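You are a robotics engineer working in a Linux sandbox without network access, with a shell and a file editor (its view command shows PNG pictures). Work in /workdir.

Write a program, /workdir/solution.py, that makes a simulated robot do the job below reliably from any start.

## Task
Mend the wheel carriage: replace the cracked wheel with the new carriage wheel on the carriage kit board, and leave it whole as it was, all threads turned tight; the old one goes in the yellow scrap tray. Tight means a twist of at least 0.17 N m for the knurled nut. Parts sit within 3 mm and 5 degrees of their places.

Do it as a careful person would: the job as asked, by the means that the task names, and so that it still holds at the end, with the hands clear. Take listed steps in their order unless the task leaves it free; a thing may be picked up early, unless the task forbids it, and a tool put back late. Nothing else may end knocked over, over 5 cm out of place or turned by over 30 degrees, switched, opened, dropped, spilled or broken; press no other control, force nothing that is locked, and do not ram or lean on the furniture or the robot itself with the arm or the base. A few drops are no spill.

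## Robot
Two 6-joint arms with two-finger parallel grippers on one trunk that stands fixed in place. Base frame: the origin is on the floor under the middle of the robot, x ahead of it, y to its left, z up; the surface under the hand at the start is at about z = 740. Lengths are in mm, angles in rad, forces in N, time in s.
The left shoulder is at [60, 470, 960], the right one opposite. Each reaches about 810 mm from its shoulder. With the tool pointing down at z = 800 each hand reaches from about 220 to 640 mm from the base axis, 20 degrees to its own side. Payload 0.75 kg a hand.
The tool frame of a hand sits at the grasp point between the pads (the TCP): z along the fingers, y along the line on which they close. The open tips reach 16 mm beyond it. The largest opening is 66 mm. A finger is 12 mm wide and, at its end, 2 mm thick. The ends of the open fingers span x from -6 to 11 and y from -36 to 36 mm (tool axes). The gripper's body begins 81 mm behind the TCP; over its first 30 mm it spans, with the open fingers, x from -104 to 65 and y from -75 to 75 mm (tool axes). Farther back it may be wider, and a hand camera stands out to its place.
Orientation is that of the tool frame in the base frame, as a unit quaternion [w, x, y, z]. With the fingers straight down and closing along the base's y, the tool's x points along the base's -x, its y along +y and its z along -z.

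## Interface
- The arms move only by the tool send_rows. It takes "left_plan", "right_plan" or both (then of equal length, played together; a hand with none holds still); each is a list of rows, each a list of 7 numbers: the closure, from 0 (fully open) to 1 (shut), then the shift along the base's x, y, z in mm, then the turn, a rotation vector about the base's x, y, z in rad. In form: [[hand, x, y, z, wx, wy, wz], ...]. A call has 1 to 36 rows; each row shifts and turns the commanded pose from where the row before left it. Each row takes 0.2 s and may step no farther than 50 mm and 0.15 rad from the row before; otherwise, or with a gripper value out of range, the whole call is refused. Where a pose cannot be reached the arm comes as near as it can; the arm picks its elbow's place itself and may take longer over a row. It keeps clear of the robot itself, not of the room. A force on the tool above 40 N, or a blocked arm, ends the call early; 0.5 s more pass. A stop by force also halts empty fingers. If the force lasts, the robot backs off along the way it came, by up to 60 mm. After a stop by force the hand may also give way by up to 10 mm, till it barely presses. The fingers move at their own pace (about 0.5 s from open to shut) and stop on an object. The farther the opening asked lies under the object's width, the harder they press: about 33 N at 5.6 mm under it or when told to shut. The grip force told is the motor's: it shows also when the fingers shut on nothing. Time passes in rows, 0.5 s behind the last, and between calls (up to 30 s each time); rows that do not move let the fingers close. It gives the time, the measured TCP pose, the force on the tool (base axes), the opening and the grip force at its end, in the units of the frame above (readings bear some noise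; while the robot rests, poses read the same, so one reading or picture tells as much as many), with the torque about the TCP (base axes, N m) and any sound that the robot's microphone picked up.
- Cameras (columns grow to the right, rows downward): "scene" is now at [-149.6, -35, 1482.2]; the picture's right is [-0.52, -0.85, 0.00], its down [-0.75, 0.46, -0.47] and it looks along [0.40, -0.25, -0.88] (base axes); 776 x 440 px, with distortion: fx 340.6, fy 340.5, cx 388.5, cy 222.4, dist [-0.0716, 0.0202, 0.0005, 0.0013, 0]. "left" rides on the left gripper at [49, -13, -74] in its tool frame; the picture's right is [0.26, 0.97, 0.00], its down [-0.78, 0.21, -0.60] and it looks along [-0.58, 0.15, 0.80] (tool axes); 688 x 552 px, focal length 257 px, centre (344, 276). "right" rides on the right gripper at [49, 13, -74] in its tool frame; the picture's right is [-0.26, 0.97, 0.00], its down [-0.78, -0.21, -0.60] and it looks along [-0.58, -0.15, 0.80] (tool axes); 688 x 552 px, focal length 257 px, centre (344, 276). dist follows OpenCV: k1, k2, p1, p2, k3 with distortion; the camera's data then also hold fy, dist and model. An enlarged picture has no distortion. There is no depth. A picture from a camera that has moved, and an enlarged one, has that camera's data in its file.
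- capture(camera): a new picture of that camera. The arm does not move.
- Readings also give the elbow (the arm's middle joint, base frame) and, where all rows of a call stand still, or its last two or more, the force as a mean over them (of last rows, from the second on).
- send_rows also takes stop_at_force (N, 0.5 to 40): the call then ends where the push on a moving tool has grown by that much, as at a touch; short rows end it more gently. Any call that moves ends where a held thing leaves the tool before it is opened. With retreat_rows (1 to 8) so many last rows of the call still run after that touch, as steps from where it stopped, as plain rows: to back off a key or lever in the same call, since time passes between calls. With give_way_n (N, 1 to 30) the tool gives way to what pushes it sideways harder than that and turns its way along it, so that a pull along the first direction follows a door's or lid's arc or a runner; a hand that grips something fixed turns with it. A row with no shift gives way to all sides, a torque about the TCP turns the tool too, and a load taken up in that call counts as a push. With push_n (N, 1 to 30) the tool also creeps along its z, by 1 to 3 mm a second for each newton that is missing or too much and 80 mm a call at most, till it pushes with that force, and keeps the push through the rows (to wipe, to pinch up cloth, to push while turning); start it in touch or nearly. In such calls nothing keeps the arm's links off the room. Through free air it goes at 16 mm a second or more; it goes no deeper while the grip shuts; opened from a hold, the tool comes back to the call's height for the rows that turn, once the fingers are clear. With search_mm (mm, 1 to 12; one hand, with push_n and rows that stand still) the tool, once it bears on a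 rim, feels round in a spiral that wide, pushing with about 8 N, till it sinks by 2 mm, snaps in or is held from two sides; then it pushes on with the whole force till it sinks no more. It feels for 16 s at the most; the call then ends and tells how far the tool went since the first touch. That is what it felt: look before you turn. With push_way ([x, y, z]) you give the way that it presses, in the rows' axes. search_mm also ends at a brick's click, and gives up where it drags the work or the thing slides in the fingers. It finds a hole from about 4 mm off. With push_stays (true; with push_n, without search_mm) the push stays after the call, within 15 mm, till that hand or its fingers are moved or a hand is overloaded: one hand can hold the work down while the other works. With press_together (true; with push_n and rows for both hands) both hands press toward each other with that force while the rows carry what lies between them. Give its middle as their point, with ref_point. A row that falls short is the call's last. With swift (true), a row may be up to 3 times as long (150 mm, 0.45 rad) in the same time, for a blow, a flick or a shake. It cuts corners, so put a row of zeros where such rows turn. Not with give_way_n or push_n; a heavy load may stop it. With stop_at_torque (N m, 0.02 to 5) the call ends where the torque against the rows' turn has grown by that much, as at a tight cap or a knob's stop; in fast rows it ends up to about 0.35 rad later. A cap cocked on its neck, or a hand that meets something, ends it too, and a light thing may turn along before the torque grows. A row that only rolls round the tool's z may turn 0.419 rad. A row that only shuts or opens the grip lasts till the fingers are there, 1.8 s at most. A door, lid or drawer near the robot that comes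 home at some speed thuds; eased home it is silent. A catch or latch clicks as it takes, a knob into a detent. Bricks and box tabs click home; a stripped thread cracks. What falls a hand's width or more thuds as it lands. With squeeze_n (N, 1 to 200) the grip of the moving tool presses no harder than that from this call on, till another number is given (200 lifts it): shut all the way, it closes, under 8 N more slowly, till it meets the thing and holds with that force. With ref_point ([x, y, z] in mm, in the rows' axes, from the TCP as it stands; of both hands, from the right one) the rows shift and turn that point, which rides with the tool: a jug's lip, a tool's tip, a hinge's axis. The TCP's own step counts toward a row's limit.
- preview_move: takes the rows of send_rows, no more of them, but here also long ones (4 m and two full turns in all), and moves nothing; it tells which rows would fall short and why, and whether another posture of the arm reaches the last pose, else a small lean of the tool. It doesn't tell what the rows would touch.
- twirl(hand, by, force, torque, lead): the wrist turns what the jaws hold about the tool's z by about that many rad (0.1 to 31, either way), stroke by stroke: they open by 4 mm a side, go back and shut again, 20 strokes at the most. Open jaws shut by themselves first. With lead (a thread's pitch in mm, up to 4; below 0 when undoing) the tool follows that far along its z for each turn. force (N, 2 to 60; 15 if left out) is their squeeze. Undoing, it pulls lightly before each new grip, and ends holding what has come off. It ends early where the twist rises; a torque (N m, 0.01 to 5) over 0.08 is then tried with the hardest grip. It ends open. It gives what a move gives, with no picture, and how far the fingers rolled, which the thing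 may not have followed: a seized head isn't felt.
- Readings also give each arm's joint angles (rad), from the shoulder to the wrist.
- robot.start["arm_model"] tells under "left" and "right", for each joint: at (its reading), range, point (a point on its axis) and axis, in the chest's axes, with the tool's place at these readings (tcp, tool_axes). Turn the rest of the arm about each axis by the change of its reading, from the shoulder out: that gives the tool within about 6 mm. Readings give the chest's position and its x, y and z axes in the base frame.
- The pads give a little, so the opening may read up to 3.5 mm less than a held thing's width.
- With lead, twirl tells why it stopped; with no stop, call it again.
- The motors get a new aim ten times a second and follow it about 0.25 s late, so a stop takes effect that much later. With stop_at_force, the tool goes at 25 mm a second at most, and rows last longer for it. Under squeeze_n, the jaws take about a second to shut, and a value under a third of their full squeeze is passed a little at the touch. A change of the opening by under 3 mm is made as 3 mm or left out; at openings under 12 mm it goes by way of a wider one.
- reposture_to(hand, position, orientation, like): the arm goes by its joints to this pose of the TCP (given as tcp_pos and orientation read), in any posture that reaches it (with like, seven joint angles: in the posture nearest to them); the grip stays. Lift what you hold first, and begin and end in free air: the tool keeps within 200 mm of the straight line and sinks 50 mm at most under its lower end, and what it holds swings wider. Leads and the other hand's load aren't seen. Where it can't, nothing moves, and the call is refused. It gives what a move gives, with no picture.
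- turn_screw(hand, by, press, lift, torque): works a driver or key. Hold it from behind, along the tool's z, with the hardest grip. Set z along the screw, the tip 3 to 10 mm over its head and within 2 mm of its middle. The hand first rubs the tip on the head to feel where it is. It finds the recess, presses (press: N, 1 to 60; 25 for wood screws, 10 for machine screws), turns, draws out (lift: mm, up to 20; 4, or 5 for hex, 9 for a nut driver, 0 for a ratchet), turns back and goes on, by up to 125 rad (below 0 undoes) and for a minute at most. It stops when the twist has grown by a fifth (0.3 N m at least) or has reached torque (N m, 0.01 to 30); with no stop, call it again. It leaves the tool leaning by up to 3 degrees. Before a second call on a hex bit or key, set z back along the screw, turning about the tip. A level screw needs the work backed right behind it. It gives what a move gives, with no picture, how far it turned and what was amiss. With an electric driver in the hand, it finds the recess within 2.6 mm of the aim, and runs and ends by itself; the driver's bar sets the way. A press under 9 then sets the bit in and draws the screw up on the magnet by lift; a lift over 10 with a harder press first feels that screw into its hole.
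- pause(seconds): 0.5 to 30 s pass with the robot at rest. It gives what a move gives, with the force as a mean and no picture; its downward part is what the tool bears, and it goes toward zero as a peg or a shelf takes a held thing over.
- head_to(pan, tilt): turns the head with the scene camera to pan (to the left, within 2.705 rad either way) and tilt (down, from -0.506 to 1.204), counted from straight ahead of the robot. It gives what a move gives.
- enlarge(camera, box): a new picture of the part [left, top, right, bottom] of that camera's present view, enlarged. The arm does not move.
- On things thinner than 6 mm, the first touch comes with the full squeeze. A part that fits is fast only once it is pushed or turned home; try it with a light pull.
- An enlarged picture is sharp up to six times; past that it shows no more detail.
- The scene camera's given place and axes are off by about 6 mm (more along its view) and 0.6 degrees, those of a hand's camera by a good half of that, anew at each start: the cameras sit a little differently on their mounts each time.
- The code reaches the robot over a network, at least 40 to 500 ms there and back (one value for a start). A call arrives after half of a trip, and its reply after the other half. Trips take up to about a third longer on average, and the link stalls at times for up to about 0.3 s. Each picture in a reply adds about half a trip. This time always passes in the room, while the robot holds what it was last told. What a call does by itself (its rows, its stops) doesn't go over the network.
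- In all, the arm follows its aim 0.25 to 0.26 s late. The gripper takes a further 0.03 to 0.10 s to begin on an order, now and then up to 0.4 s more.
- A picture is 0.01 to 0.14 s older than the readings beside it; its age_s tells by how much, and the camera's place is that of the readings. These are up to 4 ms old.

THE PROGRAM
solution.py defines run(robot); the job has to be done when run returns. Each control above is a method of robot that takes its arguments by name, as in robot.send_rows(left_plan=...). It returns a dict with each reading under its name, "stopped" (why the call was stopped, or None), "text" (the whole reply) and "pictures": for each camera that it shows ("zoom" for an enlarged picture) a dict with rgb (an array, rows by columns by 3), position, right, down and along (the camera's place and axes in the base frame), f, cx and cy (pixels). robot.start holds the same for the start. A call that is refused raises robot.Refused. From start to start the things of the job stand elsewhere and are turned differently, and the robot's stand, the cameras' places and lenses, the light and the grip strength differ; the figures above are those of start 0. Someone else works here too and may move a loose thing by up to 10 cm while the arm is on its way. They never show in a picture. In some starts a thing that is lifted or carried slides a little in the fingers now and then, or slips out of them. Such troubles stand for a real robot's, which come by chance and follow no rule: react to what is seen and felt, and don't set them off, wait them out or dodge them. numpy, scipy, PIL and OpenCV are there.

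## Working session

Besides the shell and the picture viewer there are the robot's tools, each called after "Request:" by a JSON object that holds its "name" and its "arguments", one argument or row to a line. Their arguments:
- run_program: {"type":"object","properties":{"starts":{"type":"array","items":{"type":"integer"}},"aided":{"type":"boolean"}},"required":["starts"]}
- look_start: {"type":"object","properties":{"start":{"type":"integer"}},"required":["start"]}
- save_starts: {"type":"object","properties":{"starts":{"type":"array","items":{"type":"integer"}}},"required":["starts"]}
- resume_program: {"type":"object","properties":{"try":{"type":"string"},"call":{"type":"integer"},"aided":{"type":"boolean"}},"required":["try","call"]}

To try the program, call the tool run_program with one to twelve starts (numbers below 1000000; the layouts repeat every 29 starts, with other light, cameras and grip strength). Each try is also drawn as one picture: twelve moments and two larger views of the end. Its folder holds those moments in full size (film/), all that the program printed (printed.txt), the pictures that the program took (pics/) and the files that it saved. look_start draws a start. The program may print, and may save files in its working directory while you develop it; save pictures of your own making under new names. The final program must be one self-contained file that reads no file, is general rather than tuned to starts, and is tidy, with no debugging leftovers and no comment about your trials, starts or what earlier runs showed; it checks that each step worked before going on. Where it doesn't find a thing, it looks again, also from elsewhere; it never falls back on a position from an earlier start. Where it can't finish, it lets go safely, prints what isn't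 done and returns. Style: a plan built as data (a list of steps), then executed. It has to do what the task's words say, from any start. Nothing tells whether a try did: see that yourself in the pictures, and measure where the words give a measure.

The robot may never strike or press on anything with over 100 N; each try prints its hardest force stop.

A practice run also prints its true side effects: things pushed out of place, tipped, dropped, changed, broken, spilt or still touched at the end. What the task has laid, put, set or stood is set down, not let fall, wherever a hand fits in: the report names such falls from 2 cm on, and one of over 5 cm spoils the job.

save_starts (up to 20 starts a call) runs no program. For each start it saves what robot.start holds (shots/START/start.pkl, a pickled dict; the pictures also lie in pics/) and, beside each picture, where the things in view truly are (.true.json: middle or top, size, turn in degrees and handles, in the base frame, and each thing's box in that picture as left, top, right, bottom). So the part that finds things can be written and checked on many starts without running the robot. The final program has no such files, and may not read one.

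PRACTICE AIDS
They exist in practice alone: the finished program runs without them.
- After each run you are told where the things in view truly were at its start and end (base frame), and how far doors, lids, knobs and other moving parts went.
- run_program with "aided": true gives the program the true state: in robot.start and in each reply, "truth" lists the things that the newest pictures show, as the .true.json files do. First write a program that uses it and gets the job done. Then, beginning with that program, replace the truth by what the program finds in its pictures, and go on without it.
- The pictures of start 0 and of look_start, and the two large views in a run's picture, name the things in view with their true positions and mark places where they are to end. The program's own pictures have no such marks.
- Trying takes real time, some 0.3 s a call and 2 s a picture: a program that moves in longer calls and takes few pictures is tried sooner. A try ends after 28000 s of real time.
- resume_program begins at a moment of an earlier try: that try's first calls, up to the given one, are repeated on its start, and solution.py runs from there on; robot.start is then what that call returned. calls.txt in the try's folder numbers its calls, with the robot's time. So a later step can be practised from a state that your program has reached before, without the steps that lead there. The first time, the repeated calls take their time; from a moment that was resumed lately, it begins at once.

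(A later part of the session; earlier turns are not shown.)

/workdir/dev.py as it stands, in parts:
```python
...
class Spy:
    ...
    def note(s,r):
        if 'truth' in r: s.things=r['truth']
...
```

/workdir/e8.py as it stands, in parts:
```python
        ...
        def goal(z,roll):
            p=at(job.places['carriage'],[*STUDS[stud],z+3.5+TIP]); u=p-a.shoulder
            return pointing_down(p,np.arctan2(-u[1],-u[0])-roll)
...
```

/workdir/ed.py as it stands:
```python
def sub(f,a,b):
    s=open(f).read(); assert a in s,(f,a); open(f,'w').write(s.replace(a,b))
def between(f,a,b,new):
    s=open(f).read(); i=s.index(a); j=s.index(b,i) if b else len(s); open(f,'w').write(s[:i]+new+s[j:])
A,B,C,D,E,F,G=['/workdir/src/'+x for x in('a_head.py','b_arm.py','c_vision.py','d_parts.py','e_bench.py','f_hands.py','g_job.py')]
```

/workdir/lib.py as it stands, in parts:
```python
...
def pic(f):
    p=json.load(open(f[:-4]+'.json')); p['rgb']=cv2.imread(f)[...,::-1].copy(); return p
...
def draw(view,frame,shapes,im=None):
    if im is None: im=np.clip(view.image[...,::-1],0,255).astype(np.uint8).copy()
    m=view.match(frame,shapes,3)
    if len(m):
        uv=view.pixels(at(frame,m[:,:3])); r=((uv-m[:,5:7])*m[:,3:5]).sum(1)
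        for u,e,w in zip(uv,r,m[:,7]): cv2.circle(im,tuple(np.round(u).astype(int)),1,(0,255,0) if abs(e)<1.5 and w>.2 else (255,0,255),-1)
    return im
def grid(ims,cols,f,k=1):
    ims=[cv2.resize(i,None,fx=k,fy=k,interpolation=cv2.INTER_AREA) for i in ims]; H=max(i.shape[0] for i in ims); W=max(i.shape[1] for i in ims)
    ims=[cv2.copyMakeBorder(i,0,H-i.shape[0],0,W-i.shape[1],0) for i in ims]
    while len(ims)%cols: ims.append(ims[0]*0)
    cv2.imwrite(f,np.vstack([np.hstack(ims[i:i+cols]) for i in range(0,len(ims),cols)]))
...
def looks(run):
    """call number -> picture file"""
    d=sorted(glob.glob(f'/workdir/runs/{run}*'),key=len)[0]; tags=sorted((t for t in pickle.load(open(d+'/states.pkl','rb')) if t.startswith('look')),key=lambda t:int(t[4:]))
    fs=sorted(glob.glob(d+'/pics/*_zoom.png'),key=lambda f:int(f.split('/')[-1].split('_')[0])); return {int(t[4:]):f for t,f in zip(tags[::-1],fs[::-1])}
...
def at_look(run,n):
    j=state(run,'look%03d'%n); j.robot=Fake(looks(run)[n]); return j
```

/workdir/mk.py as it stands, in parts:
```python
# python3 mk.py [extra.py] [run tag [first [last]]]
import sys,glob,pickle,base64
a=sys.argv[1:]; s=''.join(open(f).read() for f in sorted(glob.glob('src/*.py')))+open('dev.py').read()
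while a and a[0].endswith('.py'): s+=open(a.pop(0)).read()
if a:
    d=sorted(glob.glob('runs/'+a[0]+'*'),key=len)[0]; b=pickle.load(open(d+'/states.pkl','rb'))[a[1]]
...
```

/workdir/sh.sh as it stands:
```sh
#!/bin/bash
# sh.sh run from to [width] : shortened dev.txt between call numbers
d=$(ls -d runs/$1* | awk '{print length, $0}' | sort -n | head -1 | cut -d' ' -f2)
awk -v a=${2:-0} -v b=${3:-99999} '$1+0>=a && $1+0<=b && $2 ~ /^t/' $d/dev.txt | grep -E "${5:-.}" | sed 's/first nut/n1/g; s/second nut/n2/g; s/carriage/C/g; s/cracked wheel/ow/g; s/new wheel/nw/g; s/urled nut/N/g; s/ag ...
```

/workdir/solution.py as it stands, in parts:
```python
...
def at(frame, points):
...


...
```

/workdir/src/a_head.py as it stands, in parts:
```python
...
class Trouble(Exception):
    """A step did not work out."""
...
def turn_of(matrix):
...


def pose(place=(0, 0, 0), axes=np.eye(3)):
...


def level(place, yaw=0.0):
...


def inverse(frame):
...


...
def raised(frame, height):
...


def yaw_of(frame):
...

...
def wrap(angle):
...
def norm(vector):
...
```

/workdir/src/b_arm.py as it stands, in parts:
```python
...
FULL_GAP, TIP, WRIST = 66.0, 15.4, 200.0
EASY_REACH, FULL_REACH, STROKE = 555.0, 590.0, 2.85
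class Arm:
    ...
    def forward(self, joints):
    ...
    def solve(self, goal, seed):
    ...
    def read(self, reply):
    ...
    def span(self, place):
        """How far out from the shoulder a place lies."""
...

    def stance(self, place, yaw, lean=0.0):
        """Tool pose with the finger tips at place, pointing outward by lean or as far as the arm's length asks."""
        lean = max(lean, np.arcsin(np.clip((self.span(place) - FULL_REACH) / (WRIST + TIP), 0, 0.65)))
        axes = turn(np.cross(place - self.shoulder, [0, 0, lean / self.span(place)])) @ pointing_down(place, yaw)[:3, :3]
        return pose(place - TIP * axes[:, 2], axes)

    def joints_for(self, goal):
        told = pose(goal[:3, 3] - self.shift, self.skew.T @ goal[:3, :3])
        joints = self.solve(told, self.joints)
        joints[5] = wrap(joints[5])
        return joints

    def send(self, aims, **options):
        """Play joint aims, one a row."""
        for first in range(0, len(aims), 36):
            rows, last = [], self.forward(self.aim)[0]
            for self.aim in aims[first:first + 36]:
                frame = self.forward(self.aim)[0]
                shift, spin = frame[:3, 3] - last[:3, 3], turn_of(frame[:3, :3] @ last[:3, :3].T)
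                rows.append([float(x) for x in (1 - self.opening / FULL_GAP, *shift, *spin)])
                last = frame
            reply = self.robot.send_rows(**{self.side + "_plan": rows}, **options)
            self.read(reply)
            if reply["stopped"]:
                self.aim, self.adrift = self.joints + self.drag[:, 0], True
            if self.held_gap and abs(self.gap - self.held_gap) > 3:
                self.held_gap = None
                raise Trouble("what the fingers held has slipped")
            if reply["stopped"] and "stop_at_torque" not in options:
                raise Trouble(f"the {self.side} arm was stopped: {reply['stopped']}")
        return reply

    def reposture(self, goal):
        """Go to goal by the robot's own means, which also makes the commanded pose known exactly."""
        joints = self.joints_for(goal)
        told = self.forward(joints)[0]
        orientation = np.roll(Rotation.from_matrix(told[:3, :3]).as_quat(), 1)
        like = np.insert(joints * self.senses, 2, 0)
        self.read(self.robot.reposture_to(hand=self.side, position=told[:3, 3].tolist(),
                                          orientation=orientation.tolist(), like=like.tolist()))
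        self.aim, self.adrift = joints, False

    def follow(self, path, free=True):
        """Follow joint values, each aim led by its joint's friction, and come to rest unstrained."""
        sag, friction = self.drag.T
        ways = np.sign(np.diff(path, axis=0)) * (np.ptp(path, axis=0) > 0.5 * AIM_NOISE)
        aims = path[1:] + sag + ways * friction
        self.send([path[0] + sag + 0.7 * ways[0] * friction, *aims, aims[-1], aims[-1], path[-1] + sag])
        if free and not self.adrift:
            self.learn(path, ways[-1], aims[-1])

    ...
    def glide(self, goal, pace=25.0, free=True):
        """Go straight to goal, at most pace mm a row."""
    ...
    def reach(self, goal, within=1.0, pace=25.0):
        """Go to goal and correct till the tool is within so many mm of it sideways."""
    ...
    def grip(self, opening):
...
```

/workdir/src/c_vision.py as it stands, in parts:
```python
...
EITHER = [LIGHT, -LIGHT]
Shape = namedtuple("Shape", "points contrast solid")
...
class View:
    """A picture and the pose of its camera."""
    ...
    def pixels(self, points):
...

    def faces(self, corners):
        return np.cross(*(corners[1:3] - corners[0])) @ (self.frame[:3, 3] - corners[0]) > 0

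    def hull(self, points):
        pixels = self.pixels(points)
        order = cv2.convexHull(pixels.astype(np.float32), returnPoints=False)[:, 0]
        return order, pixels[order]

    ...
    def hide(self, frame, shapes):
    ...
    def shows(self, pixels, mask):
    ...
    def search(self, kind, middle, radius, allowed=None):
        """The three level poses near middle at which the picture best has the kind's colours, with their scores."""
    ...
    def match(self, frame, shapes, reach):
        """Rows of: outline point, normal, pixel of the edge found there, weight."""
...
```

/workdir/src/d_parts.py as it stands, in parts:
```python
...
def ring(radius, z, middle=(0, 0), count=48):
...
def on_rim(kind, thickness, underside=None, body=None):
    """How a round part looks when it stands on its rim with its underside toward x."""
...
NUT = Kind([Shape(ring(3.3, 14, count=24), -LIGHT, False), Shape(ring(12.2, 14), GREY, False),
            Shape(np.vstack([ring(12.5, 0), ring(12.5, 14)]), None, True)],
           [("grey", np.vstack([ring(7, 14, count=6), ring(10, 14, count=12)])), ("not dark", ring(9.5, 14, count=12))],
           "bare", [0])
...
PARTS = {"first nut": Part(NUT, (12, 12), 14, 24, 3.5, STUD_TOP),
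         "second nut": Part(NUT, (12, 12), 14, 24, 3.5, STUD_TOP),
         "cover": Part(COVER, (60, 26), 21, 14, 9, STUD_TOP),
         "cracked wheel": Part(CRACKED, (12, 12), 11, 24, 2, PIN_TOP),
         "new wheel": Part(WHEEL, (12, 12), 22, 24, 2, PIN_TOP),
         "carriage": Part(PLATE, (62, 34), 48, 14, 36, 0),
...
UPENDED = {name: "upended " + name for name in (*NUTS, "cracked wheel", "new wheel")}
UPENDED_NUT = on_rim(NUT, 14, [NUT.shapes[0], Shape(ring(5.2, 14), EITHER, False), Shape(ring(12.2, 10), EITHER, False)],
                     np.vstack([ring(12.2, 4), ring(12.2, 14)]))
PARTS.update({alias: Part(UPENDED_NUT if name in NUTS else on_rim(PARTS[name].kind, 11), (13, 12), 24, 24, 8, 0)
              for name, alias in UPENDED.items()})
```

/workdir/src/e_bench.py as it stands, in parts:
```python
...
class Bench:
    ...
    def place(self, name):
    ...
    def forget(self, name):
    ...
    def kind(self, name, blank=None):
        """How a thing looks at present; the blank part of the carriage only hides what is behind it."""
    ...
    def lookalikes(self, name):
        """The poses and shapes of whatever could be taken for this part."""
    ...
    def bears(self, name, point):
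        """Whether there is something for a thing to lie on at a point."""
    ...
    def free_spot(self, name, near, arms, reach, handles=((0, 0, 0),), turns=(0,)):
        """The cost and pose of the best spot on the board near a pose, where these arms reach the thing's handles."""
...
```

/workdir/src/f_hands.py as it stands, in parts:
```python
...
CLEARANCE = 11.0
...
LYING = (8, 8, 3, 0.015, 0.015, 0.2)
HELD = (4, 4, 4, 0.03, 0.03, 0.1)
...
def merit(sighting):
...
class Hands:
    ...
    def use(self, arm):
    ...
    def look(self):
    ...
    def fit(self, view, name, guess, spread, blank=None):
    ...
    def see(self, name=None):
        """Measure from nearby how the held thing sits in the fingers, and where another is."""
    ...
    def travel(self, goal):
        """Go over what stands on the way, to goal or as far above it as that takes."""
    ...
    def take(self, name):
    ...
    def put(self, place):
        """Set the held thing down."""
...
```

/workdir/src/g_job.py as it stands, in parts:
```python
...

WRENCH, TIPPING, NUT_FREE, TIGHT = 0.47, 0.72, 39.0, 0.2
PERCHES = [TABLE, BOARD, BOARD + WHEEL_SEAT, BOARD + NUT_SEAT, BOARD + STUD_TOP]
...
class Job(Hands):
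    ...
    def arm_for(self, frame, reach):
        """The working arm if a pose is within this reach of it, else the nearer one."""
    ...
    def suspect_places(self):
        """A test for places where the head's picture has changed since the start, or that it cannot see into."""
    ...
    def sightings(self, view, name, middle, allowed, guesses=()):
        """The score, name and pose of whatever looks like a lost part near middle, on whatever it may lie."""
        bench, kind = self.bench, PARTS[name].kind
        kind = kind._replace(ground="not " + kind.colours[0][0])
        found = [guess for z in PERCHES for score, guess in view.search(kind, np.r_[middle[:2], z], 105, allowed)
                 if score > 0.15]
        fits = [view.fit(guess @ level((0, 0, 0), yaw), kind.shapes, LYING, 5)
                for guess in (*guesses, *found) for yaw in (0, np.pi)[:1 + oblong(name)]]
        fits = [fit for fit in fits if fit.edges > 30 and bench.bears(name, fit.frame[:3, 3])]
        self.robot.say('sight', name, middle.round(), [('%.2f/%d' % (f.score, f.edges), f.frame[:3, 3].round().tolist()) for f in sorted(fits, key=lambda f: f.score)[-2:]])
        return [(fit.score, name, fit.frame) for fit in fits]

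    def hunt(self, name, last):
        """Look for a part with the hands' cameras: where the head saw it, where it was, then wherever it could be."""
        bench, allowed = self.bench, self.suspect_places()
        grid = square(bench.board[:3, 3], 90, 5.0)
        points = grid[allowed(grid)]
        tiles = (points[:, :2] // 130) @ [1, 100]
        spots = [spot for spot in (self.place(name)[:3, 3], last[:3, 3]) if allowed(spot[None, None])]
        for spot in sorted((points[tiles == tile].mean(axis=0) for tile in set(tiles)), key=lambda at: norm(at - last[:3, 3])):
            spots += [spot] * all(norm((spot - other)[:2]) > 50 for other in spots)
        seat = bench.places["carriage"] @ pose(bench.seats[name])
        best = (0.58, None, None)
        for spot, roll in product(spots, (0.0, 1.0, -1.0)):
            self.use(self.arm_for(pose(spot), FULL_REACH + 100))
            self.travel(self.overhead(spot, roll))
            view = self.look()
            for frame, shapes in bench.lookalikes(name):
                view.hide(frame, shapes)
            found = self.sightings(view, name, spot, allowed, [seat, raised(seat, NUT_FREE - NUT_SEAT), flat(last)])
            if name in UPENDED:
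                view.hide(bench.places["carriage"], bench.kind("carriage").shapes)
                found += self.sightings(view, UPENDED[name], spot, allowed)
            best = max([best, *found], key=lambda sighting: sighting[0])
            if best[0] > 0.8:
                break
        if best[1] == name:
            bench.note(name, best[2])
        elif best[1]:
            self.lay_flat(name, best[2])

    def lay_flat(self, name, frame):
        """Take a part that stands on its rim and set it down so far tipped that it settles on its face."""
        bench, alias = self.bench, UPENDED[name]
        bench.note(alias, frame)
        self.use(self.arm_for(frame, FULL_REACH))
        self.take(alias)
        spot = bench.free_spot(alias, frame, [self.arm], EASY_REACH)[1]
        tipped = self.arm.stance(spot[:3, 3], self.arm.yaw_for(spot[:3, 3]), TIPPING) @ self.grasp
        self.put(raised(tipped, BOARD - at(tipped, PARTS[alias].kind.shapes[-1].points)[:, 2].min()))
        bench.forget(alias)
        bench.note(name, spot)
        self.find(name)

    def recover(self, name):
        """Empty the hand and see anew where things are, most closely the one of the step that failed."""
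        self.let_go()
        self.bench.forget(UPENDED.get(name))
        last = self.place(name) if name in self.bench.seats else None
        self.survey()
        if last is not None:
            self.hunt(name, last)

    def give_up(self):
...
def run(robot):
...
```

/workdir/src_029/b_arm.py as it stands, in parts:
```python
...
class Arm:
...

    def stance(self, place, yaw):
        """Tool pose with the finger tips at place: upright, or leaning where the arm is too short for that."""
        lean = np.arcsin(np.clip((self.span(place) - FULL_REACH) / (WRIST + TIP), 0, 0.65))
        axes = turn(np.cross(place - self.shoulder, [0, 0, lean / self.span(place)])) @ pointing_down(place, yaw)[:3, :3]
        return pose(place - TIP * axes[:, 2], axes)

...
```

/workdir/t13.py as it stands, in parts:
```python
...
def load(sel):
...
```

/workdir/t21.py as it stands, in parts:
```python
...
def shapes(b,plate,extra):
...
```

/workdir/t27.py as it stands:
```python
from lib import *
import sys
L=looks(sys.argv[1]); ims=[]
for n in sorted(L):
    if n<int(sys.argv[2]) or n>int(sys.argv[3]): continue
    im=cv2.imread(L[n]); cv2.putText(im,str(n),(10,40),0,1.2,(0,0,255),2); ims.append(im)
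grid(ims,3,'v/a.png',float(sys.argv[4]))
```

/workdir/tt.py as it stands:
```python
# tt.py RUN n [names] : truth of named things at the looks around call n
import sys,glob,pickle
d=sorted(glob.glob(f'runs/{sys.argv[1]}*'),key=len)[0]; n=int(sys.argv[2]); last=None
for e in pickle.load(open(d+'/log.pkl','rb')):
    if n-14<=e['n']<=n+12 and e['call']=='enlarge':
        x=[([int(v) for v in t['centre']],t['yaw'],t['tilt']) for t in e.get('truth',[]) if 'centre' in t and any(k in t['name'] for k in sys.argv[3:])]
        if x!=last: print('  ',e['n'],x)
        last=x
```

```bash
cd /workdir && ./sh.sh 035_start12 425 560 200 | grep -v "spot [tC]" | grep -v '\[\]$' | head -70
```

```text
428 sight upended n2 [397. -295. 752.] [('0.36/41', [360.0, -207.0, 752.0])]
430 sight upended n2 [397. -295. 752.] [('0.53/40', [368.0, -283.0, 752.0])]
432 sight upended n2 [397. -295. 752.] [('0.28/37', [339.0, -325.0, 751.0])]
436 sight upended n2 [451. -169. 752.] [('0.24/31', [369.0, -189.0, 752.0]), ('0.27/38', [366.0, -201.0, 752.0])]
438 sight upended n2 [451. -169. 752.] [('0.27/38', [364.0, -203.0, 752.0])]
442 sight upended n2 [531. -160. 752.] [('0.48/44', [601.0, -74.0, 740.0]), ('0.59/65', [601.0, -60.0, 739.0])]
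446 sight upended n2 [335. -208. 752.] [('0.36/31', [355.0, -199.0, 752.0])]
450 sight upended n2 [335. -208. 752.] [('0.49/38', [362.0, -198.0, 752.0])]
454 sight upended n2 [326. -302. 752.] [('0.42/47', [357.0, -196.0, 752.0])]
456 sight upended n2 [326. -302. 752.] [('0.46/32', [355.0, -196.0, 752.0])]
464 sight upended n2 [572. -64. 752.] [('0.55/38', [601.0, -62.0, 740.0]), ('0.62/37', [605.0, -62.0, 740.0])]
468 sight upended n2 [572. -64. 752.] [('0.48/41', [600.0, -77.0, 740.0]), ('0.59/44', [603.0, -75.0, 740.0])]
476 sight upended n2 [254. -277. 752.] [('0.36/32', [264.0, -292.0, 752.0]), ('0.45/39', [263.0, -295.0, 752.0])]
478 sight upended n2 [254. -277. 752.] [('0.48/36', [263.0, -293.0, 752.0])]
480 sight upended n2 [254. -277. 752.] [('0.59/47', [255.0, -277.0, 752.0]), ('0.62/45', [259.0, -278.0, 752.0])]
482 sight upended n2 [449. 15. 752.] [('0.44/31', [386.0, -49.0, 752.0])]
494 pick upended n2 0.41 [0.54 0.49 0.59 0.49 0.43 0.27 0.58 0.3 0.57 0.4 0.56 0.4 0.56 0.67 0.64 0.52 0.62 0.46 0.61 0.43 0.57 0.43 0.57 0.43] 45 [597.3 -70.33 738.94] moved [-7.33 -7.93 -1.54] yaw -
494 roll 0.0
502 see upended n2 0.48/85 [-2.62 -1.06 0.26] [0. -0.1 -1.1]
509 see upended n2 0.62/97 [9.29 8.76 -2.49] [0. 0. -15.7]
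509 straighten
513 pinch upended n2 23.0 [2.88 0. 24.02]
515 see upended n2 0.56/81 [-1.16 -3.72 -0.23] [0.2 0.8 -1.2]
518 see upended n2 0.61/89 [-0.96 -0.51 0.17] [0.2 -0.7 0.3]
521 put upended n2 [2.92 0.74 3.18] [1.8 0.1 0.9]
525 TXT send_rows right hand out of reach, approached as far as the arm can: row 30 (row 30: joint 4 at its end (1 is at the shoulder); short by 1.0 mm and 0.105 rad)
526 pick n2 0.62 [0.12 0.36 0.26 0.28 0.39 0.39] 22 [499.19 -190.62 750.08] moved [8.57 3.78 -1.92] yaw -0.8
526 TROUBLE the n2 is not where it was
530 spot n2 [('0.63', [477.0, -191.0]), ('0.61', [501.0, -269.0]), ('0.50', [500.0, -350.0])]
532 TROUBLE row 1 steps farther than a row can; nothing moved
536 spot n2 [('0.63', [477.0, -191.0]), ('0.60', [501.0, -269.0]), ('0.50', [500.0, -350.0])]
538 TROUBLE row 1 steps farther than a row can; nothing moved
542 spot n2 [('0.63', [477.0, -191.0]), ('0.61', [501.0, -269.0]), ('0.50', [500.0, -350.0])]
544 TROUBLE row 1 steps farther than a row can; nothing moved
548 spot n2 [('0.62', [479.0, -186.0]), ('0.60', [501.0, -269.0]), ('0.50', [500.0, -350.0])]
550 TROUBLE row 1 steps farther than a row can; nothing moved
552 GAVE UP
```

```bash
cd /workdir && python3 - <<'E'
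import pickle,numpy as np
log=pickle.load(open('runs/035_start12/log.pkl','rb'))
for e in log:
    if 492<=e['n']<=533:
        if e['call']=='enlarge': print(e['n'],'   ',[(t['name'][-5:],[int(v) for v in t['centre']],t['yaw'],t['tilt']) for t in e.get('truth',[]) if 'centre' in t and ('plate' in t['name'] or 'nut' in t['name'] and t['centre'][2]!=792)])
        elif 'right_tcp_pos' in e: print(e['n'],e['call'][:4],np.round(e['right_tcp_pos']),np.round(e['right_joint angles'],2),e['right_finger_gap'],e['right_wrist_force'])
st=pickle.load(open('shots/12/start.pkl','rb')); print(st['arm_model']['right']['range'])
E
sed -i 's/grid(ims,3/grid(ims,4/' t27.py; python3 t27.py 035_start12 494 526 0.48
```

```text
492     [('plate', [425, -97, 776], -79.0, 0), ('d nut', [602, -59, 752], 83.0, 90)]
493 send [ 515. -132.  881.] [ 0.64  0.9   0.    0.73 -0.    1.53  0.03] 34.8 [5.2, 3.7, 1.0]
494     [('plate', [425, -97, 776], -79.0, 0), ('d nut', [602, -59, 752], 83.0, 90)]
495 send [594. -72. 804.] [ 0.65  1.16  0.    0.52 -0.02  1.1   0.52] 34.8 [6.9, 4.4, 0.2]
496 send [592. -73. 787.] [ 0.65  1.17  0.    0.55 -0.02  1.07  0.53] 34.8 [-4.0, -2.3, -0.2]
497 send [590. -75. 782.] [ 0.65  1.17  0.    0.57 -0.02  1.06  0.52] 34.8 [-1.0, -1.3, -1.0]
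498 send [591. -74. 782.] [ 0.65  1.17  0.    0.57 -0.01  1.05  0.52] 34.8 [6.7, 4.9, -0.8]
499 send [590. -76. 779.] [ 0.65  1.17  0.    0.58 -0.02  1.05  0.53] 34.8 [-6.4, -4.0, -0.1]
500 send [591. -75. 779.] [ 0.65  1.17  0.    0.59 -0.02  1.04  0.53] 34.8 [9.8, 6.4, -1.4]
501 send [590. -76. 779.] [ 0.65  1.16  0.    0.6  -0.02  1.03  0.53] 34.8 [-0.2, -0.3, -1.7]
502     [('plate', [425, -97, 776], -79.0, 0), ('d nut', [602, -59, 752], 83.0, 90)]
503 send [590. -75. 766.] [ 0.65  1.19  0.    0.58 -0.02  1.03  0.55] 34.8 [-1.4, -1.3, 0.4]
504 send [589. -74. 761.] [ 0.65  1.2   0.    0.59 -0.01  1.02  0.54] 34.8 [4.1, 3.7, -0.5]
505 send [588. -76. 759.] [ 0.65  1.2   0.    0.6  -0.02  1.02  0.55] 34.8 [0.2, -0.4, -0.5]
506 send [590. -75. 759.] [ 0.65  1.19  0.    0.61 -0.02  0.99  0.55] 34.8 [10.8, 7.9, -0.6]
507 send [589. -76. 759.] [ 0.65  1.19  0.    0.61 -0.02  0.99  0.55] 35.0 [8.5, 6.1, 1.4]
508 send [590. -75. 759.] [ 0.65  1.18  0.    0.62 -0.02  0.98  0.55] 35.0 [9.6, 6.9, 2.2]
509     [('plate', [425, -97, 776], -79.0, 0), ('d nut', [602, -59, 752], 83.0, 90)]
510 send [599. -67. 761.] [ 0.65  1.21  0.    0.57 -0.02  0.95  0.82] 34.8 [4.0, 3.6, 0.1]
511 send [599. -67. 761.] [ 0.65  1.21  0.    0.57 -0.02  0.96  0.82] 34.8 [0.3, 0.2, 1.2]
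512 send [599. -66. 761.] [ 0.65  1.22  0.    0.57 -0.01  0.96  0.82] 34.8 [-3.2, -2.5, 3.3]
513 send [599. -66. 761.] [ 0.65  1.22  0.    0.56 -0.01  0.96  0.82] 23.0 [-3.2, -2.4, 0.5]
514 send [596. -68. 764.] [ 0.65  1.21  0.    0.57 -0.01  0.98  0.82] 23.0 [-6.5, -5.0, -0.1]
515     [('plate', [425, -97, 776], -79.0, 0), ('d nut', [597, -62, 756], 80.0, 91)]
516 send [592. -71. 774.] [ 0.65  1.18  0.    0.59 -0.01  1.01  0.82] 23.0 [-4.7, -3.3, -2.1]
517 send [ 484. -196.  786.] [ 0.58  0.54  0.    2.   -2.87  0.09  2.9 ] 23.0 [2.8, 3.0, -2.2]
518     [('plate', [389, -107, 776], -109.0, 0), ('d nut', [479, -193, 774], 124.0, 68)]
519 send [ 483. -201.  781.] [ 0.58  0.55  0.    1.99 -2.72  0.09  2.75] 23.0 [0.9, 0.8, -0.3]
520 send [ 484. -199.  777.] [ 0.58  0.57  0.    1.99 -2.86  0.11  2.9 ] 23.0 [1.0, 1.4, 0.3]
521 send [ 486. -199.  777.] [ 0.58  0.57  0.    1.99 -2.9   0.13  2.93] 22.9 [1.8, 0.1, 0.9]
522 send [ 486. -199.  776.] [ 0.58  0.57  0.    2.   -2.9   0.13  2.93] 34.8 [1.8, 1.1, 0.8]
523 send [ 484. -197.  797.] [ 0.58  0.51  0.    2.   -2.85  0.07  2.88] 34.8 [1.9, 2.0, -0.8]
524 send [ 490. -187.  837.] [ 0.53  0.52  0.    1.63 -2.92 -0.68 -0.36] 34.8 [-5.5, -3.7, 0.8]
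525 send [ 498. -179.  872.] [ 0.56  0.69  0.    1.16 -3.06 -1.3  -2.89] 34.8 [-7.7, -4.3, -0.1]
526     [('plate', [389, -107, 776], -109.0, 0), ('d nut', [486, -194, 764], 120.0, 90)]
527 repo [ 498. -179.  872.] [ 0.56  0.69  0.    1.16 -3.06 -1.3  -2.89] 34.8 [-6.5, -4.9, -0.2]
528 repo [ 250. -400.  998.] [ 0.37 -0.48  0.    2.24 -0.01  1.42  0.39] 34.8 [3.8, 1.7, 1.2]
529 head [ 250. -400.  998.] [ 0.37 -0.48  0.    2.24 -0.01  1.42  0.39] 34.8 [3.2, 1.0, 1.8]
530     [('plate', [389, -107, 776], -109.0, 0), ('d nut', [486, -194, 764], 120.0, 90)]
531 head [ 249. -400.  998.] [ 0.37 -0.48  0.    2.24 -0.01  1.42  0.39] 34.8 [2.4, 1.3, 2.1]
532     [('plate', [389, -107, 776], -109.0, 0), ('d nut', [486, -194, 764], 120.0, 90)]
533 repo [ 249. -400.  998.] [ 0.37 -0.48  0.    2.24 -0.01  1.42  0.39] 34.8 [2.3, 1.2, 1.4]
[[-3.05433, 3.05433], [-1.81514, 1.22173], [0.0, 0.0], [0.03491, 3.10669], [-3.05433, 3.05433], [-1.8326, 2.19911], [-3.05433, 3.05433]]
```

View /workdir/v/a.png

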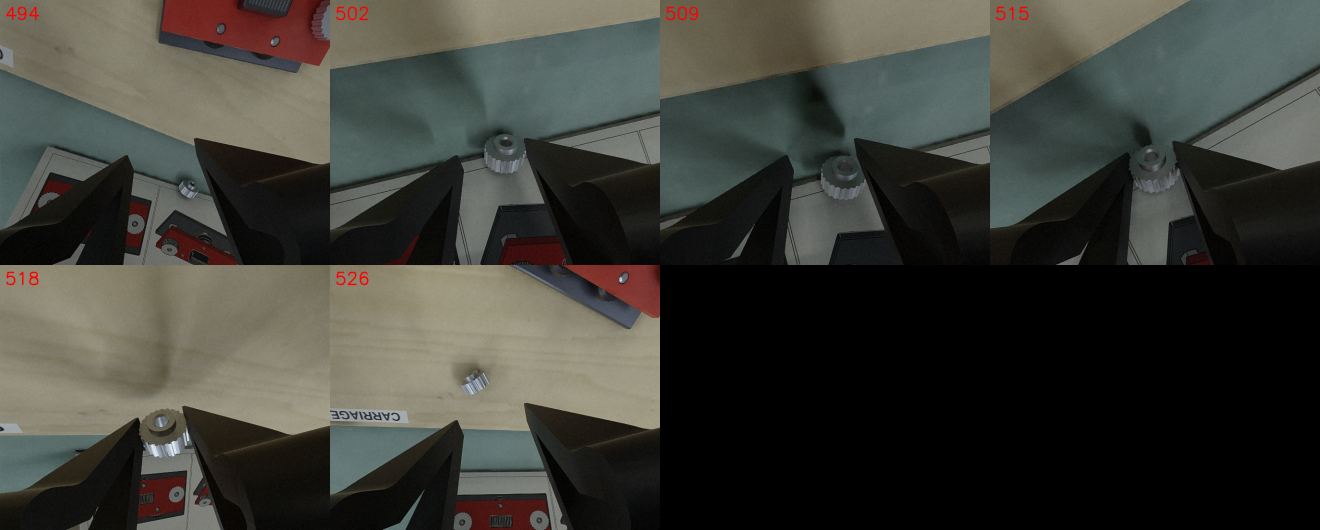

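```bash
cd /workdir && python3 - <<'E'
from lib import *
import glob
D=[]
for d in glob.glob('runs/028_start*'):
    for t,b in pickle.load(open(d+'/states.pkl','rb')).items():
        D+=[a['drag'][:,0] for a in pickle.loads(b)['arms']]
print(np.abs(D).max(0)*1000)
P=[min(e[s+'_joint angles'][5] for e in pickle.load(open(d+'/log.pkl','rb')) if 'left_tcp_pos' in e for s in('left','right')) for d in glob.glob('runs/02[578]_start*')]; print(np.array(P))
for n in(502,509,515,518):
    j=at_look('035_start12',n); nm='upended second nut'; h=j.held; p=j.place(nm); j.held=None; v=j.look(); j.robot.say=lambda*a:0
    f=j.fit(v,nm,p,LYING); o=j.fit(v,nm,f.frame@level((-4,0,0),np.pi),HELD); print(n,f.score,f.edges,merit(f),'other',o.score,o.edges,merit(o))
E
```

```text
[10.34 47.54 46.37  4.91 18.68 13.45]
[0.71 0.65 0.81 0.83 0.73 0.77 0.64 0.64 0.77 0.83 0.78 0.62 0.6  0.66 0.55 0.66 0.6  0.56 0.7  0.74 0.83 0.65]
502 0.480225988700565 85 40.81920903954802 other 0.743801652892562 90 66.94214876033058
509 0.6258064516129033 97 60.70322580645162 other 0.7559055118110236 96 72.56692913385827
515 0.5694444444444444 82 46.69444444444444 other 0.6578947368421053 75 49.3421052631579
518 0.5793103448275863 84 48.66206896551724 other 0.7345132743362832 83 60.96460176991151
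```

```bash
cd /workdir && cat > t29.py <<'E'
from lib import *
ims=[[],[]]
for n in(502,509,515,518):
    j=at_look('035_start12',n); nm='upended second nut'; h=j.held; p=j.place(nm); j.held=None; v=j.look(); j.robot.say=lambda*a:0; k=PARTS[nm].kind
    f=max([j.fit(v,nm,p@pose((x,0,0)),LYING) for x in(-3,0,3)],key=merit); o=j.fit(v,nm,f.frame@level((-4,0,0),np.pi),HELD); print(n,'%.2f/%d other %.2f/%d'%(f.score,f.edges,o.score,o.edges),f.frame[:3,3],o.frame[:3,3])
    for q,row in zip((f,o),ims):
        c=v.pixels(at(f.frame,[0,0,12])).astype(int); big=np.clip(v.image[...,::-1],0,255).astype(np.uint8)
        a=cv2.resize(big[c[1]-64:c[1]+64,c[0]-64:c[0]+64],None,fx=2.5,fy=2.5,interpolation=cv2.INTER_CUBIC)
        m=v.match(q.frame,k.shapes,3); uv=v.pixels(at(q.frame,m[:,:3])); r=((uv-m[:,5:7])*m[:,3:5]).sum(1)
        for u,e,w in zip(uv,r,m[:,7]): cv2.circle(a,tuple(np.round((u-c+64.5)*2.5).astype(int)),2,(0,255,0) if abs(e)<1.5 and w>.2 else (255,0,255),-1)
        row.append(a)
grid(ims[0]+ims[1],4,'v/a.png')
E
python3 t29.py
```

```text
502 0.50/87 other 0.76/92 [595.28 -70.72 738.88] [605.61 -63.12 738.99]
509 0.64/100 other 0.76/97 [604.13 -62.65 736.61] [607.88 -63.17 736.78]
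515 0.58/82 other 0.65/74 [599.7  -65.52 741.14] [603.01 -66.1  741.48]
518 0.58/84 other 0.73/83 [ 495.41 -192.41  766.44] [ 498.48 -190.78  768.21]
```

View /workdir/v/a.png

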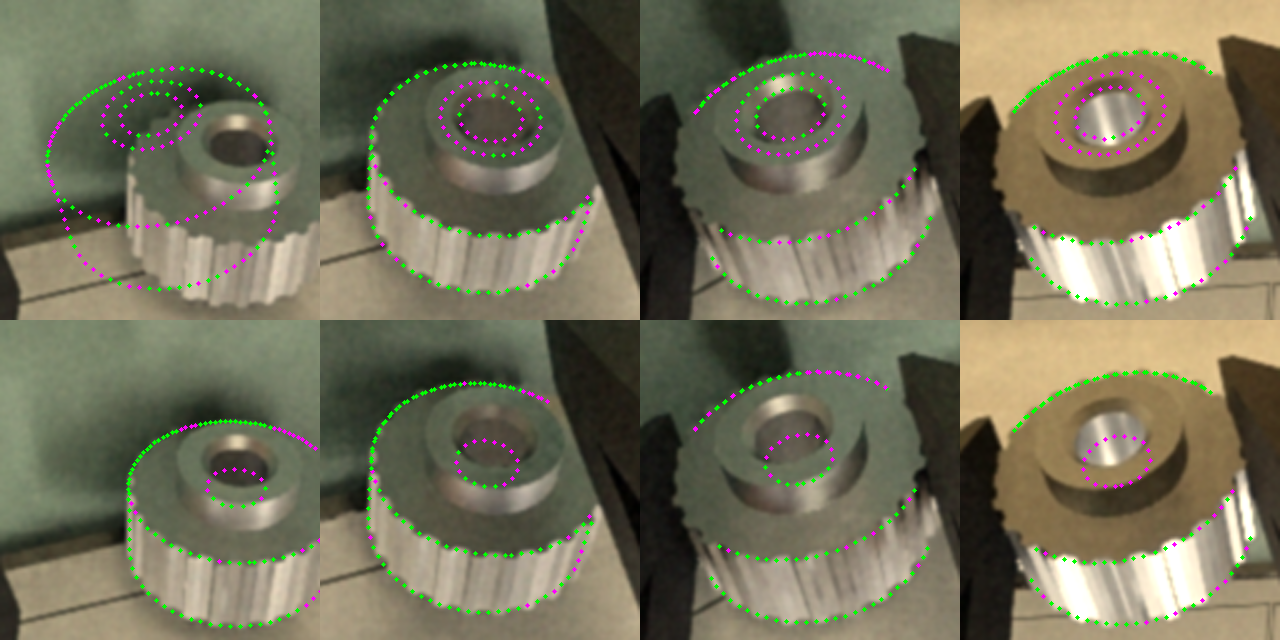

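```bash
cd /workdir && python3 - <<'E'
from ed import *
between(D,"UPENDED_NUT =","PARTS.update(",'''COLLAR = [Shape(ring(radius, z), EITHER, False) for radius, z in ((6.5, 14), (6.5, 10), (12.2, 10))]
UPENDED_NUT = on_rim(NUT, 14, COLLAR, np.vstack([ring(12.2, 4), ring(12.2, 14)]))
''')
sub(B,'''    def stance(self, place, yaw, lean=0.0):
        """Tool pose with the finger tips at place, pointing outward by lean or as far as the arm's length asks."""
        lean = max(lean, np.arcsin(np.clip((self.span(place) - FULL_REACH) / (WRIST + TIP), 0, 0.65)))
''','''    def stance(self, place, yaw):
        """Tool pose with the finger tips at place: upright, or leaning where the arm is too short for that."""
        lean = np.arcsin(np.clip((self.span(place) - FULL_REACH) / (WRIST + TIP), 0, 0.65))
''')
sub(B,'''        joints[5] = wrap(joints[5])
''','''        joints[5] = wrap(joints[5])
        if joints[4] < 0.25:
            raise Trouble(f"the {self.side} wrist would flip over at {goal[:3, 3].round()}")
''')
between(B,"            rows, last = [], self.forward(self.aim)[0]","            self.read(reply)",'''            batch = [self.aim, *aims[first:first + 36]]
            frames = [self.forward(aim)[0] for aim in batch]
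            rows = [np.r_[1 - self.opening / FULL_GAP, (frame - last)[:3, 3], turn_of(frame[:3, :3] @ last[:3, :3].T)]
                    for last, frame in zip(frames, frames[1:])]
            reply = self.robot.send_rows(**{self.side + "_plan": np.array(rows).tolist()}, **options)
            self.aim = batch[-1]
''')
sub(B,"        self.aim, self.adrift = joints, False","        self.aim, self.adrift = self.solve(told, self.joints), False")
sub(B,"        if free and not self.adrift:","        if free and not self.adrift and np.abs(path[-1] - self.joints).max() < 0.1:")
between(G,"    def lay_flat(self","    def recover(",'''    def lay_flat(self, name, frame):
        """Move a part that stands on its rim to a free spot, and tip it onto its underside with the finger tips."""
        bench, alias = self.bench, UPENDED[name]
        bench.note(alias, frame)
        self.use(self.arm_for(frame, FULL_REACH))
        self.take(alias)
        view, held = self.look(), self.place(alias)
        fit = max((self.fit(view, alias, held @ way, HELD) for way in (pose(), level((-4, 0, 0), np.pi))), key=merit)
        self.grasp = inverse(self.arm.tool) @ fit.frame
        self.put(bench.free_spot(alias, fit.frame, [self.arm], EASY_REACH - 20)[1])
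        self.see(alias)
        frame, yaw = self.place(alias), yaw_of(self.arm.tool)
        start, end = (self.arm.stance(at(frame, [x, 0, 19]), yaw) for x in (-26, 10))
        self.arm.grip(4)
        self.travel(raised(start, 20))
        self.arm.reach(start, 1.5, pace=8)
        self.arm.glide(end, pace=3, free=False)
        self.arm.grip(PARTS[name].width + CLEARANCE)
        bench.forget(alias)
        bench.note(name, frame @ pose((15, 0, 0)))

''')
sub(G,"WRENCH, TIPPING, NUT_FREE, TIGHT = 0.47, 0.72, 39.0, 0.2","WRENCH, NUT_FREE, TIGHT = 0.47, 39.0, 0.2")
E
python3 t29.py; python3 t28.py; python3 mk.py 028_start12 trouble418 11 12
```

```text
502 0.65/109 other 0.75/90 [601.8  -62.63 738.6 ] [605.75 -63.04 738.77]
509 0.71/126 other 0.75/96 [603.54 -62.62 737.07] [607.87 -63.17 736.67]
515 0.56/95 other 0.67/76 [598.96 -65.43 741.79] [602.96 -66.08 741.53]
518 0.66/113 other 0.71/81 [ 495.06 -192.55  766.68] [ 498.34 -190.83  768.22]
other 0.54/43 420 0.62/39 [601.4  -61.36 740.44] 52 search 0.45 [599. -62. 740.] -171 upright 0.38/13
other 0.66/56 422 0.72/81 [599.36 -61.05 741.37] 175 search 0.42 [599. -62. 740.] 172 upright 0.35/17
other 0.65/39 426 0.69/55 [601.4  -62.08 740.28] 175 search 0.44 [602. -65. 740.] -171 upright 0.29/10
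other 0.65/44 430 0.64/58 [602.97 -61.1  740.58] 173 search 0.48 [602. -62. 740.] 172 upright 0.40/17
other 0.75/36 436 0.75/47 [600.86 -59.88 740.71] 169 search 0.52 [596. -62. 740.] 172 upright 0.37/11
runs/028_start12 resume at call 418
runs/028_start12/pics/005_zoom.png
```

Request:
{"name": "resume_program", "arguments": {
  "try": "028_start12",
  "call": 418,
  "aided": true
}}

```text
start 12: the program ran to its end; ended at 1228 s after 192 calls; force stops 0; side effects: none; picture: runs/036_start12/film.png
truly, at the start (base frame, mm): carriage plate middle [462.0, -64.0, 776.0], turned -76.0 degrees; carriage wheel middle [362.0, -192.0, 766.0], turned -91.0 degrees; carriage cover middle [462.0, -64.0, 789.0], turned -76.0 degrees; knurled nut middle [450.0, -18.0, 792.0], turned -76.0 degrees; knurled nut middle [473.0, -111.0, 792.0], turned -76.0 degrees; cracked wheel middle [443.0, -69.0, 772.0], turned -76.0 degrees; yellow scrap tray top [328.0, -274.0, 756.0], turned 23.0 degrees; scrap tray middle [328.0, -274.0, 765.0], turned 23.0 degrees; carriage kit board middle [406.0, -53.0, 752.0], turned -91.0 degrees; leaflet middle [706.0, -29.0, 873.0], turned -90.0 degrees; microfibre cloth middle [605.0, -609.0, 762.0], its own corners [[598.0, -583.0, 741.0], [566.0, -686.0, 741.0], [697.0, -632.0, 741.0], [665.0, -502.0, 741.0]], 21% lying open
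truly, at the end (base frame, mm): carriage plate middle [424.0, -102.0, 776.0], turned -77.0 degrees; carriage wheel middle [406.0, -107.0, 773.0], turned -157.0 degrees; carriage cover middle [425.0, -102.0, 789.0], turned -77.0 degrees; knurled nut middle [413.0, -55.0, 792.0], turned 1.0 degrees; knurled nut middle [602.0, -59.0, 752.0], turned 83.0 degrees; cracked wheel middle [323.0, -278.0, 761.0], turned -89.0 degrees; yellow scrap tray top [328.0, -273.0, 756.0], turned 23.0 degrees; scrap tray middle [328.0, -273.0, 765.0], turned 23.0 degrees
Trying to put the second nut back: the second nut is not where it was
Trying to put the second nut back: the upended second nut is not where it should be
Trying to put the second nut back: the upended second nut is not where it should be
Trying to put the second nut back: the upended second nut is not where it was
Trying to put the second nut back: the upended second nut is not where it should be
Trying to put the second nut back: the upended second nut is not where it should be
```

```bash
cd /workdir && ./sh.sh 036_start12 425 700 420 "pick up|see |TROUBLE" | sed -E 's/\[0\.[^]]{60,}\]//' | cut -c1-170| head -30;  ./sh.sh 036_start12 425 495 200 "sight.*\('0\.[6-9]"
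```

```text
432 pick upended n2 0.52  47 [374.02 -286.18 752.76] moved [1.79 -4.28 1.25] yaw 25.8
435 see FAILED upended n2 0.25/39 [-9.4 -0.42 -0.42] [-0.1 0.1 -2.]
435 TROUBLE the upended n2 is not where it should be
510 pick upended n2 0.26 [0.32 0.15 0.3 0.21 0.39 0.18 0.54 0.22] 44 [262.27 -310.48 752.28] moved [-2.48 -0.25 0.28] yaw 2.2
513 see FAILED upended n2 0.23/38 [-2.86 -0.55 0.23] [-0. 0. -4.8]
513 TROUBLE the upended n2 is not where it should be
526 pick upended n2 0.52  41 [366.08 -279. 751.72] moved [-5.94 2.71 -0.15] yaw 112.7
526 TROUBLE the upended n2 is not where it was
582 pick upended n2 0.48  50 [386.37 -50.98 740.89] moved [2.21 -0.84 0.86] yaw 107.7
590 see FAILED upended n2 0.29/42 [2.15 -5.52 -0.16] [0.1 0. 12.9]
590 TROUBLE the upended n2 is not where it should be
603 pick upended n2 0.51  51 [365.92 -279.12 751.71] moved [-5.85 2.9 -0.18] yaw 112.4
607 see FAILED upended n2 0.29/48 [-3.39 -1.68 0.23] [-0. -0. 1.]
607 TROUBLE the upended n2 is not where it should be
430 sight upended n2 [397. -295. 752.] [('0.75/58', [369.0, -283.0, 752.0]), ('0.86/89', [372.0, -282.0, 752.0])]
458 sight upended n2 [531. -160. 752.] [('0.48/44', [600.0, -76.0, 740.0]), ('0.65/80', [600.0, -62.0, 739.0])]
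484 sight upended n2 [572. -64. 752.] [('0.54/52', [604.0, -73.0, 740.0]), ('0.60/44', [603.0, -70.0, 740.0])]
```

```bash
cd /workdir && cat > t30.py <<'E'
from lib import *
import sys
# t30.py run n name x y z : draw best fit there
ims=[]
for a in sys.argv[1:]:
    r,n,name,x,y,z=a.split(':'); name=name.replace('_',' '); j=at_look(r,int(n)); j.robot.say=lambda*a:0; v=j.look(); k=PARTS[name].kind
    for fr,sh in j.bench.lookalikes(name.replace('upended ','')): v.hide(fr,sh)
    v.hide(j.bench.places['carriage'],j.bench.kind('carriage').shapes)
    f=max([v.fit(level((float(x),float(y),float(z)),w),k.shapes,LYING,5) for w in np.arange(0,6.2,.3)],key=merit); im=draw(v,f.frame,k.shapes); im[v.hidden>0]//=2; ims.append(im); print(a,f.score,f.edges)
grid(ims,2,'v/a.png',0.8)
E
python3 t30.py 036_start12:430:upended_second_nut:372:-282:752 036_start12:510:upended_second_nut:262:-310:752
```

```text
036_start12:430:upended_second_nut:372:-282:752 0.8640776699029126 89
036_start12:510:upended_second_nut:262:-310:752 0.4444444444444444 16
```

View /workdir/v/a.png

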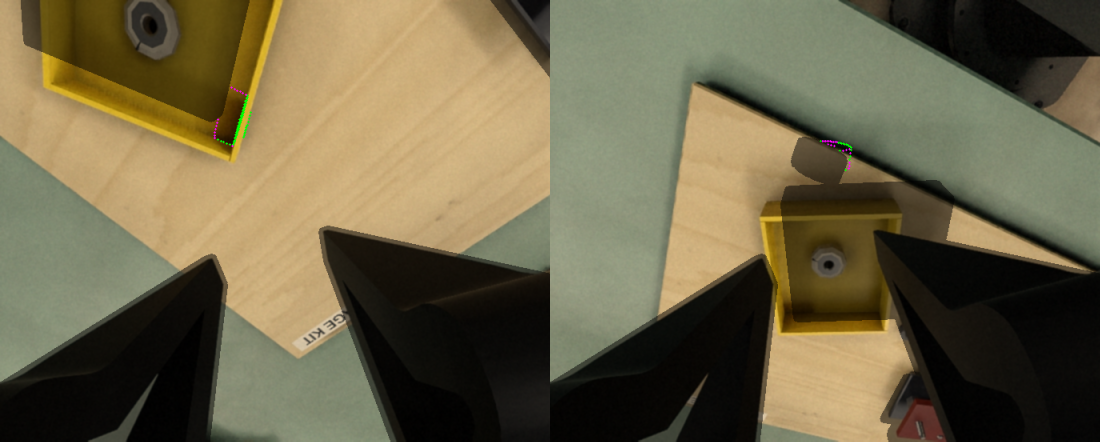

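```bash
cd /workdir && python3 - <<'E'
from ed import *
between(C,"    def faces(self, corners):","    def hull(",'''    def faces(self, corners):
        """Whether a face is turned well toward the camera."""
        normal, sight = np.cross(*(corners[1:3] - corners[0])), self.frame[:3, 3] - corners.mean(axis=0)
        return normal @ sight > 0.2 * norm(normal) * norm(sight)

''')
sub(G,'''        fits = [fit for fit in fits if fit.edges > 30 and bench.bears(name, fit.frame[:3, 3])]
''','''        fits = [fit for fit in fits if fit.edges > 30 and bench.bears(name, fit.frame[:3, 3])
                and view.shows(view.pixels(at(fit.frame, kind.shapes[-1].points))[None], view.hidden).mean() > 0.85]
''')
E
cat > t31.py <<'E'
from lib import *
import sys,re
first=View(pic('runs/028_start12/pics/005_zoom.png'),None).image
for run,a,b in(('036_start12',425,432),('036_start12',440,510),('035_start12',425,493)):
    L=looks(run); txt=open(glob.glob('runs/'+run)[0]+'/dev.txt').read()
    j=at_look(run,424); j.first_image=first; j.robot.head_to=lambda**k:0; allowed=j.suspect_places()
    for n in sorted(L):
        m=re.search(r'^%d t\d+ sight second nut \[([^\]]*)\]'%n,txt,re.M)
        if not(a<=n<=b and m): continue
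        spot=np.array(m.group(1).split(),float); j=at_look(run,n); j.robot.say=lambda*a:0; j.bench.forget('upended second nut'); v=j.look()
        for fr,sh in j.bench.lookalikes('second nut'): v.hide(fr,sh)
        f=j.sightings(v,'second nut',spot,allowed); v.hide(j.bench.places['carriage'],j.bench.kind('carriage').shapes); f+=j.sightings(v,'upended second nut',spot,allowed)
        if f:
            s,nm,fr=max(f,key=lambda x:x[0])
            if s>0.42: print(run[:3],n,'%.2f'%s,nm[:3],fr[:3,3].round(),'TRUE' if norm(fr[:2,3]-[602,-61])<8 else '')
E
time python3 t31.py
```

```text
036 458 0.63 upe [601. -61. 739.] TRUE
036 472 0.49 upe [ 354. -197.  752.] 
036 480 0.55 upe [605. -63. 740.] TRUE
036 484 0.58 upe [604. -71. 740.] 
035 442 0.65 upe [601. -61. 739.] TRUE
035 448 0.46 upe [ 353. -194.  752.] 
035 456 0.46 upe [ 354. -197.  752.] 
035 464 0.62 upe [605. -62. 740.] TRUE
035 468 0.59 upe [603. -75. 740.] 
real	0m47.089s
user	0m46.725s
sys	0m0.171s
```

```bash
cd /workdir && python3 - <<'E'
from ed import *
sub(G,"best = (0.58, None, None)","best = (0.54, None, None)")
E
python3 mk.py 028_start12 trouble418 11 13
```

```text
runs/028_start12 resume at call 418
runs/028_start12/pics/005_zoom.png
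```

Request:
{"name": "resume_program", "arguments": {
  "try": "028_start12",
  "call": 418,
  "aided": true
}}

```text
start 12: the program ran to its end; ended at 1219 s after 221 calls; force stops 0; side effects: none; picture: runs/037_start12/film.png
truly, at the start (base frame, mm): carriage plate middle [462.0, -64.0, 776.0], turned -76.0 degrees; carriage wheel middle [362.0, -192.0, 766.0], turned -91.0 degrees; carriage cover middle [462.0, -64.0, 789.0], turned -76.0 degrees; knurled nut middle [450.0, -18.0, 792.0], turned -76.0 degrees; knurled nut middle [473.0, -111.0, 792.0], turned -76.0 degrees; cracked wheel middle [443.0, -69.0, 772.0], turned -76.0 degrees; yellow scrap tray top [328.0, -274.0, 756.0], turned 23.0 degrees; scrap tray middle [328.0, -274.0, 765.0], turned 23.0 degrees; carriage kit board middle [406.0, -53.0, 752.0], turned -91.0 degrees; leaflet middle [706.0, -29.0, 873.0], turned -90.0 degrees; microfibre cloth middle [605.0, -609.0, 762.0], its own corners [[598.0, -583.0, 741.0], [566.0, -686.0, 741.0], [697.0, -632.0, 741.0], [665.0, -502.0, 741.0]], 21% lying open
truly, at the end (base frame, mm): carriage plate middle [423.0, -97.0, 776.0], turned -83.0 degrees; carriage wheel middle [438.0, -75.0, 772.0], turned -83.0 degrees; carriage wheel middle [443.0, -115.0, 772.0], turned -83.0 degrees; carriage wheel middle [404.0, -99.0, 773.0], turned -164.0 degrees; carriage cover middle [423.0, -97.0, 789.0], turned -83.0 degrees; knurled nut middle [417.0, -50.0, 792.0], turned -5.0 degrees; knurled nut middle [428.0, -145.0, 792.0], turned -170.0 degrees; cracked wheel middle [323.0, -277.0, 761.0], turned -89.0 degrees; yellow scrap tray top [328.0, -273.0, 756.0], turned 23.0 degrees; carriage kit board middle [406.0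, -53.0, 752.0], turned -91.0 degrees; scrap tray middle [328.0, -273.0, 765.0], turned 23.0 degrees; leaflet middle [706.0, -29.0, 873.0], turned -90.0 degrees
Trying to put the second nut back: the second nut is not where it was
```

```bash
cd /workdir && ./sh.sh 037_start12 490 545 140 | grep -v "sight" | sed -E 's/\[0\.[^]]{60,}.*//' | head -24; python3 tt.py 037_start12 530 nut
```

```text
494 pick upended n2 0.39 
494 roll 0.0
499 see upended n2 0.67/119 [5.01 7.2 -1.32] [-0. -0.1 5.4]
507 see upended n2 0.59/130 [2.04 0.19 -1.57] [0. 0.1 -1.7]
507 straighten
511 pinch upended n2 22.8 [2.36 0. 23.23]
513 see upended n2 0.60/102 [-0.36 -3.55 -1.21] [0.5 2.1 0.4]
517 see upended n2 0.47/81 [-3.85 0.22 2.15] [0.1 1.2 1.9]
520 put upended n2 [0.44 0.59 -0.66] [-1. 0.3 0.7]
523 see upended n2 0.61/118 [4.82 -0.14 -3.] [-0. 0.2 0.2]
532 pick n2 1.00 [1. 0.87 1.] 61 [471.42 -187.54 750.6] moved [-5.56 2.13 1.55] yaw 171.9
532 roll -1.25
535 see n2 0.95/81 [0.28 -0.88 2.68] [0.1 -0. 1.1]
537 see n2 0.96/91 [0.19 0.01 -0.2] [0. -0. -2.5]
539 pinch n2 22.9 [0.06 0. 19.46]
541 see n2 0.83/58 [-0.04 0.12 -0.28] [0. -0.1 0.3]
544 pick C 0.44 [0.99 0.06 0.85 0.07 0.85 0.07 0.99 0.07 0.85 0.07 0.99 0.08] 346 [427.51 -98.99 752.19] moved [-0.24 2.38 0.57] yaw -78.2
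   517 [([416, -49, 792], -1.0, 0), ([482, -190, 828], 85.0, 87)]
   523 [([416, -49, 792], -1.0, 0), ([489, -187, 764], 81.0, 90)]
   532 [([416, -49, 792], -1.0, 0), ([471, -184, 759], 114.0, 0)]
   541 [([416, -49, 792], -1.0, 0), ([472, -184, 767], 115.0, 0)]
```

```bash
cd /workdir && python3 mk.py && cp -r src src_038
```

```text
(no output)
```

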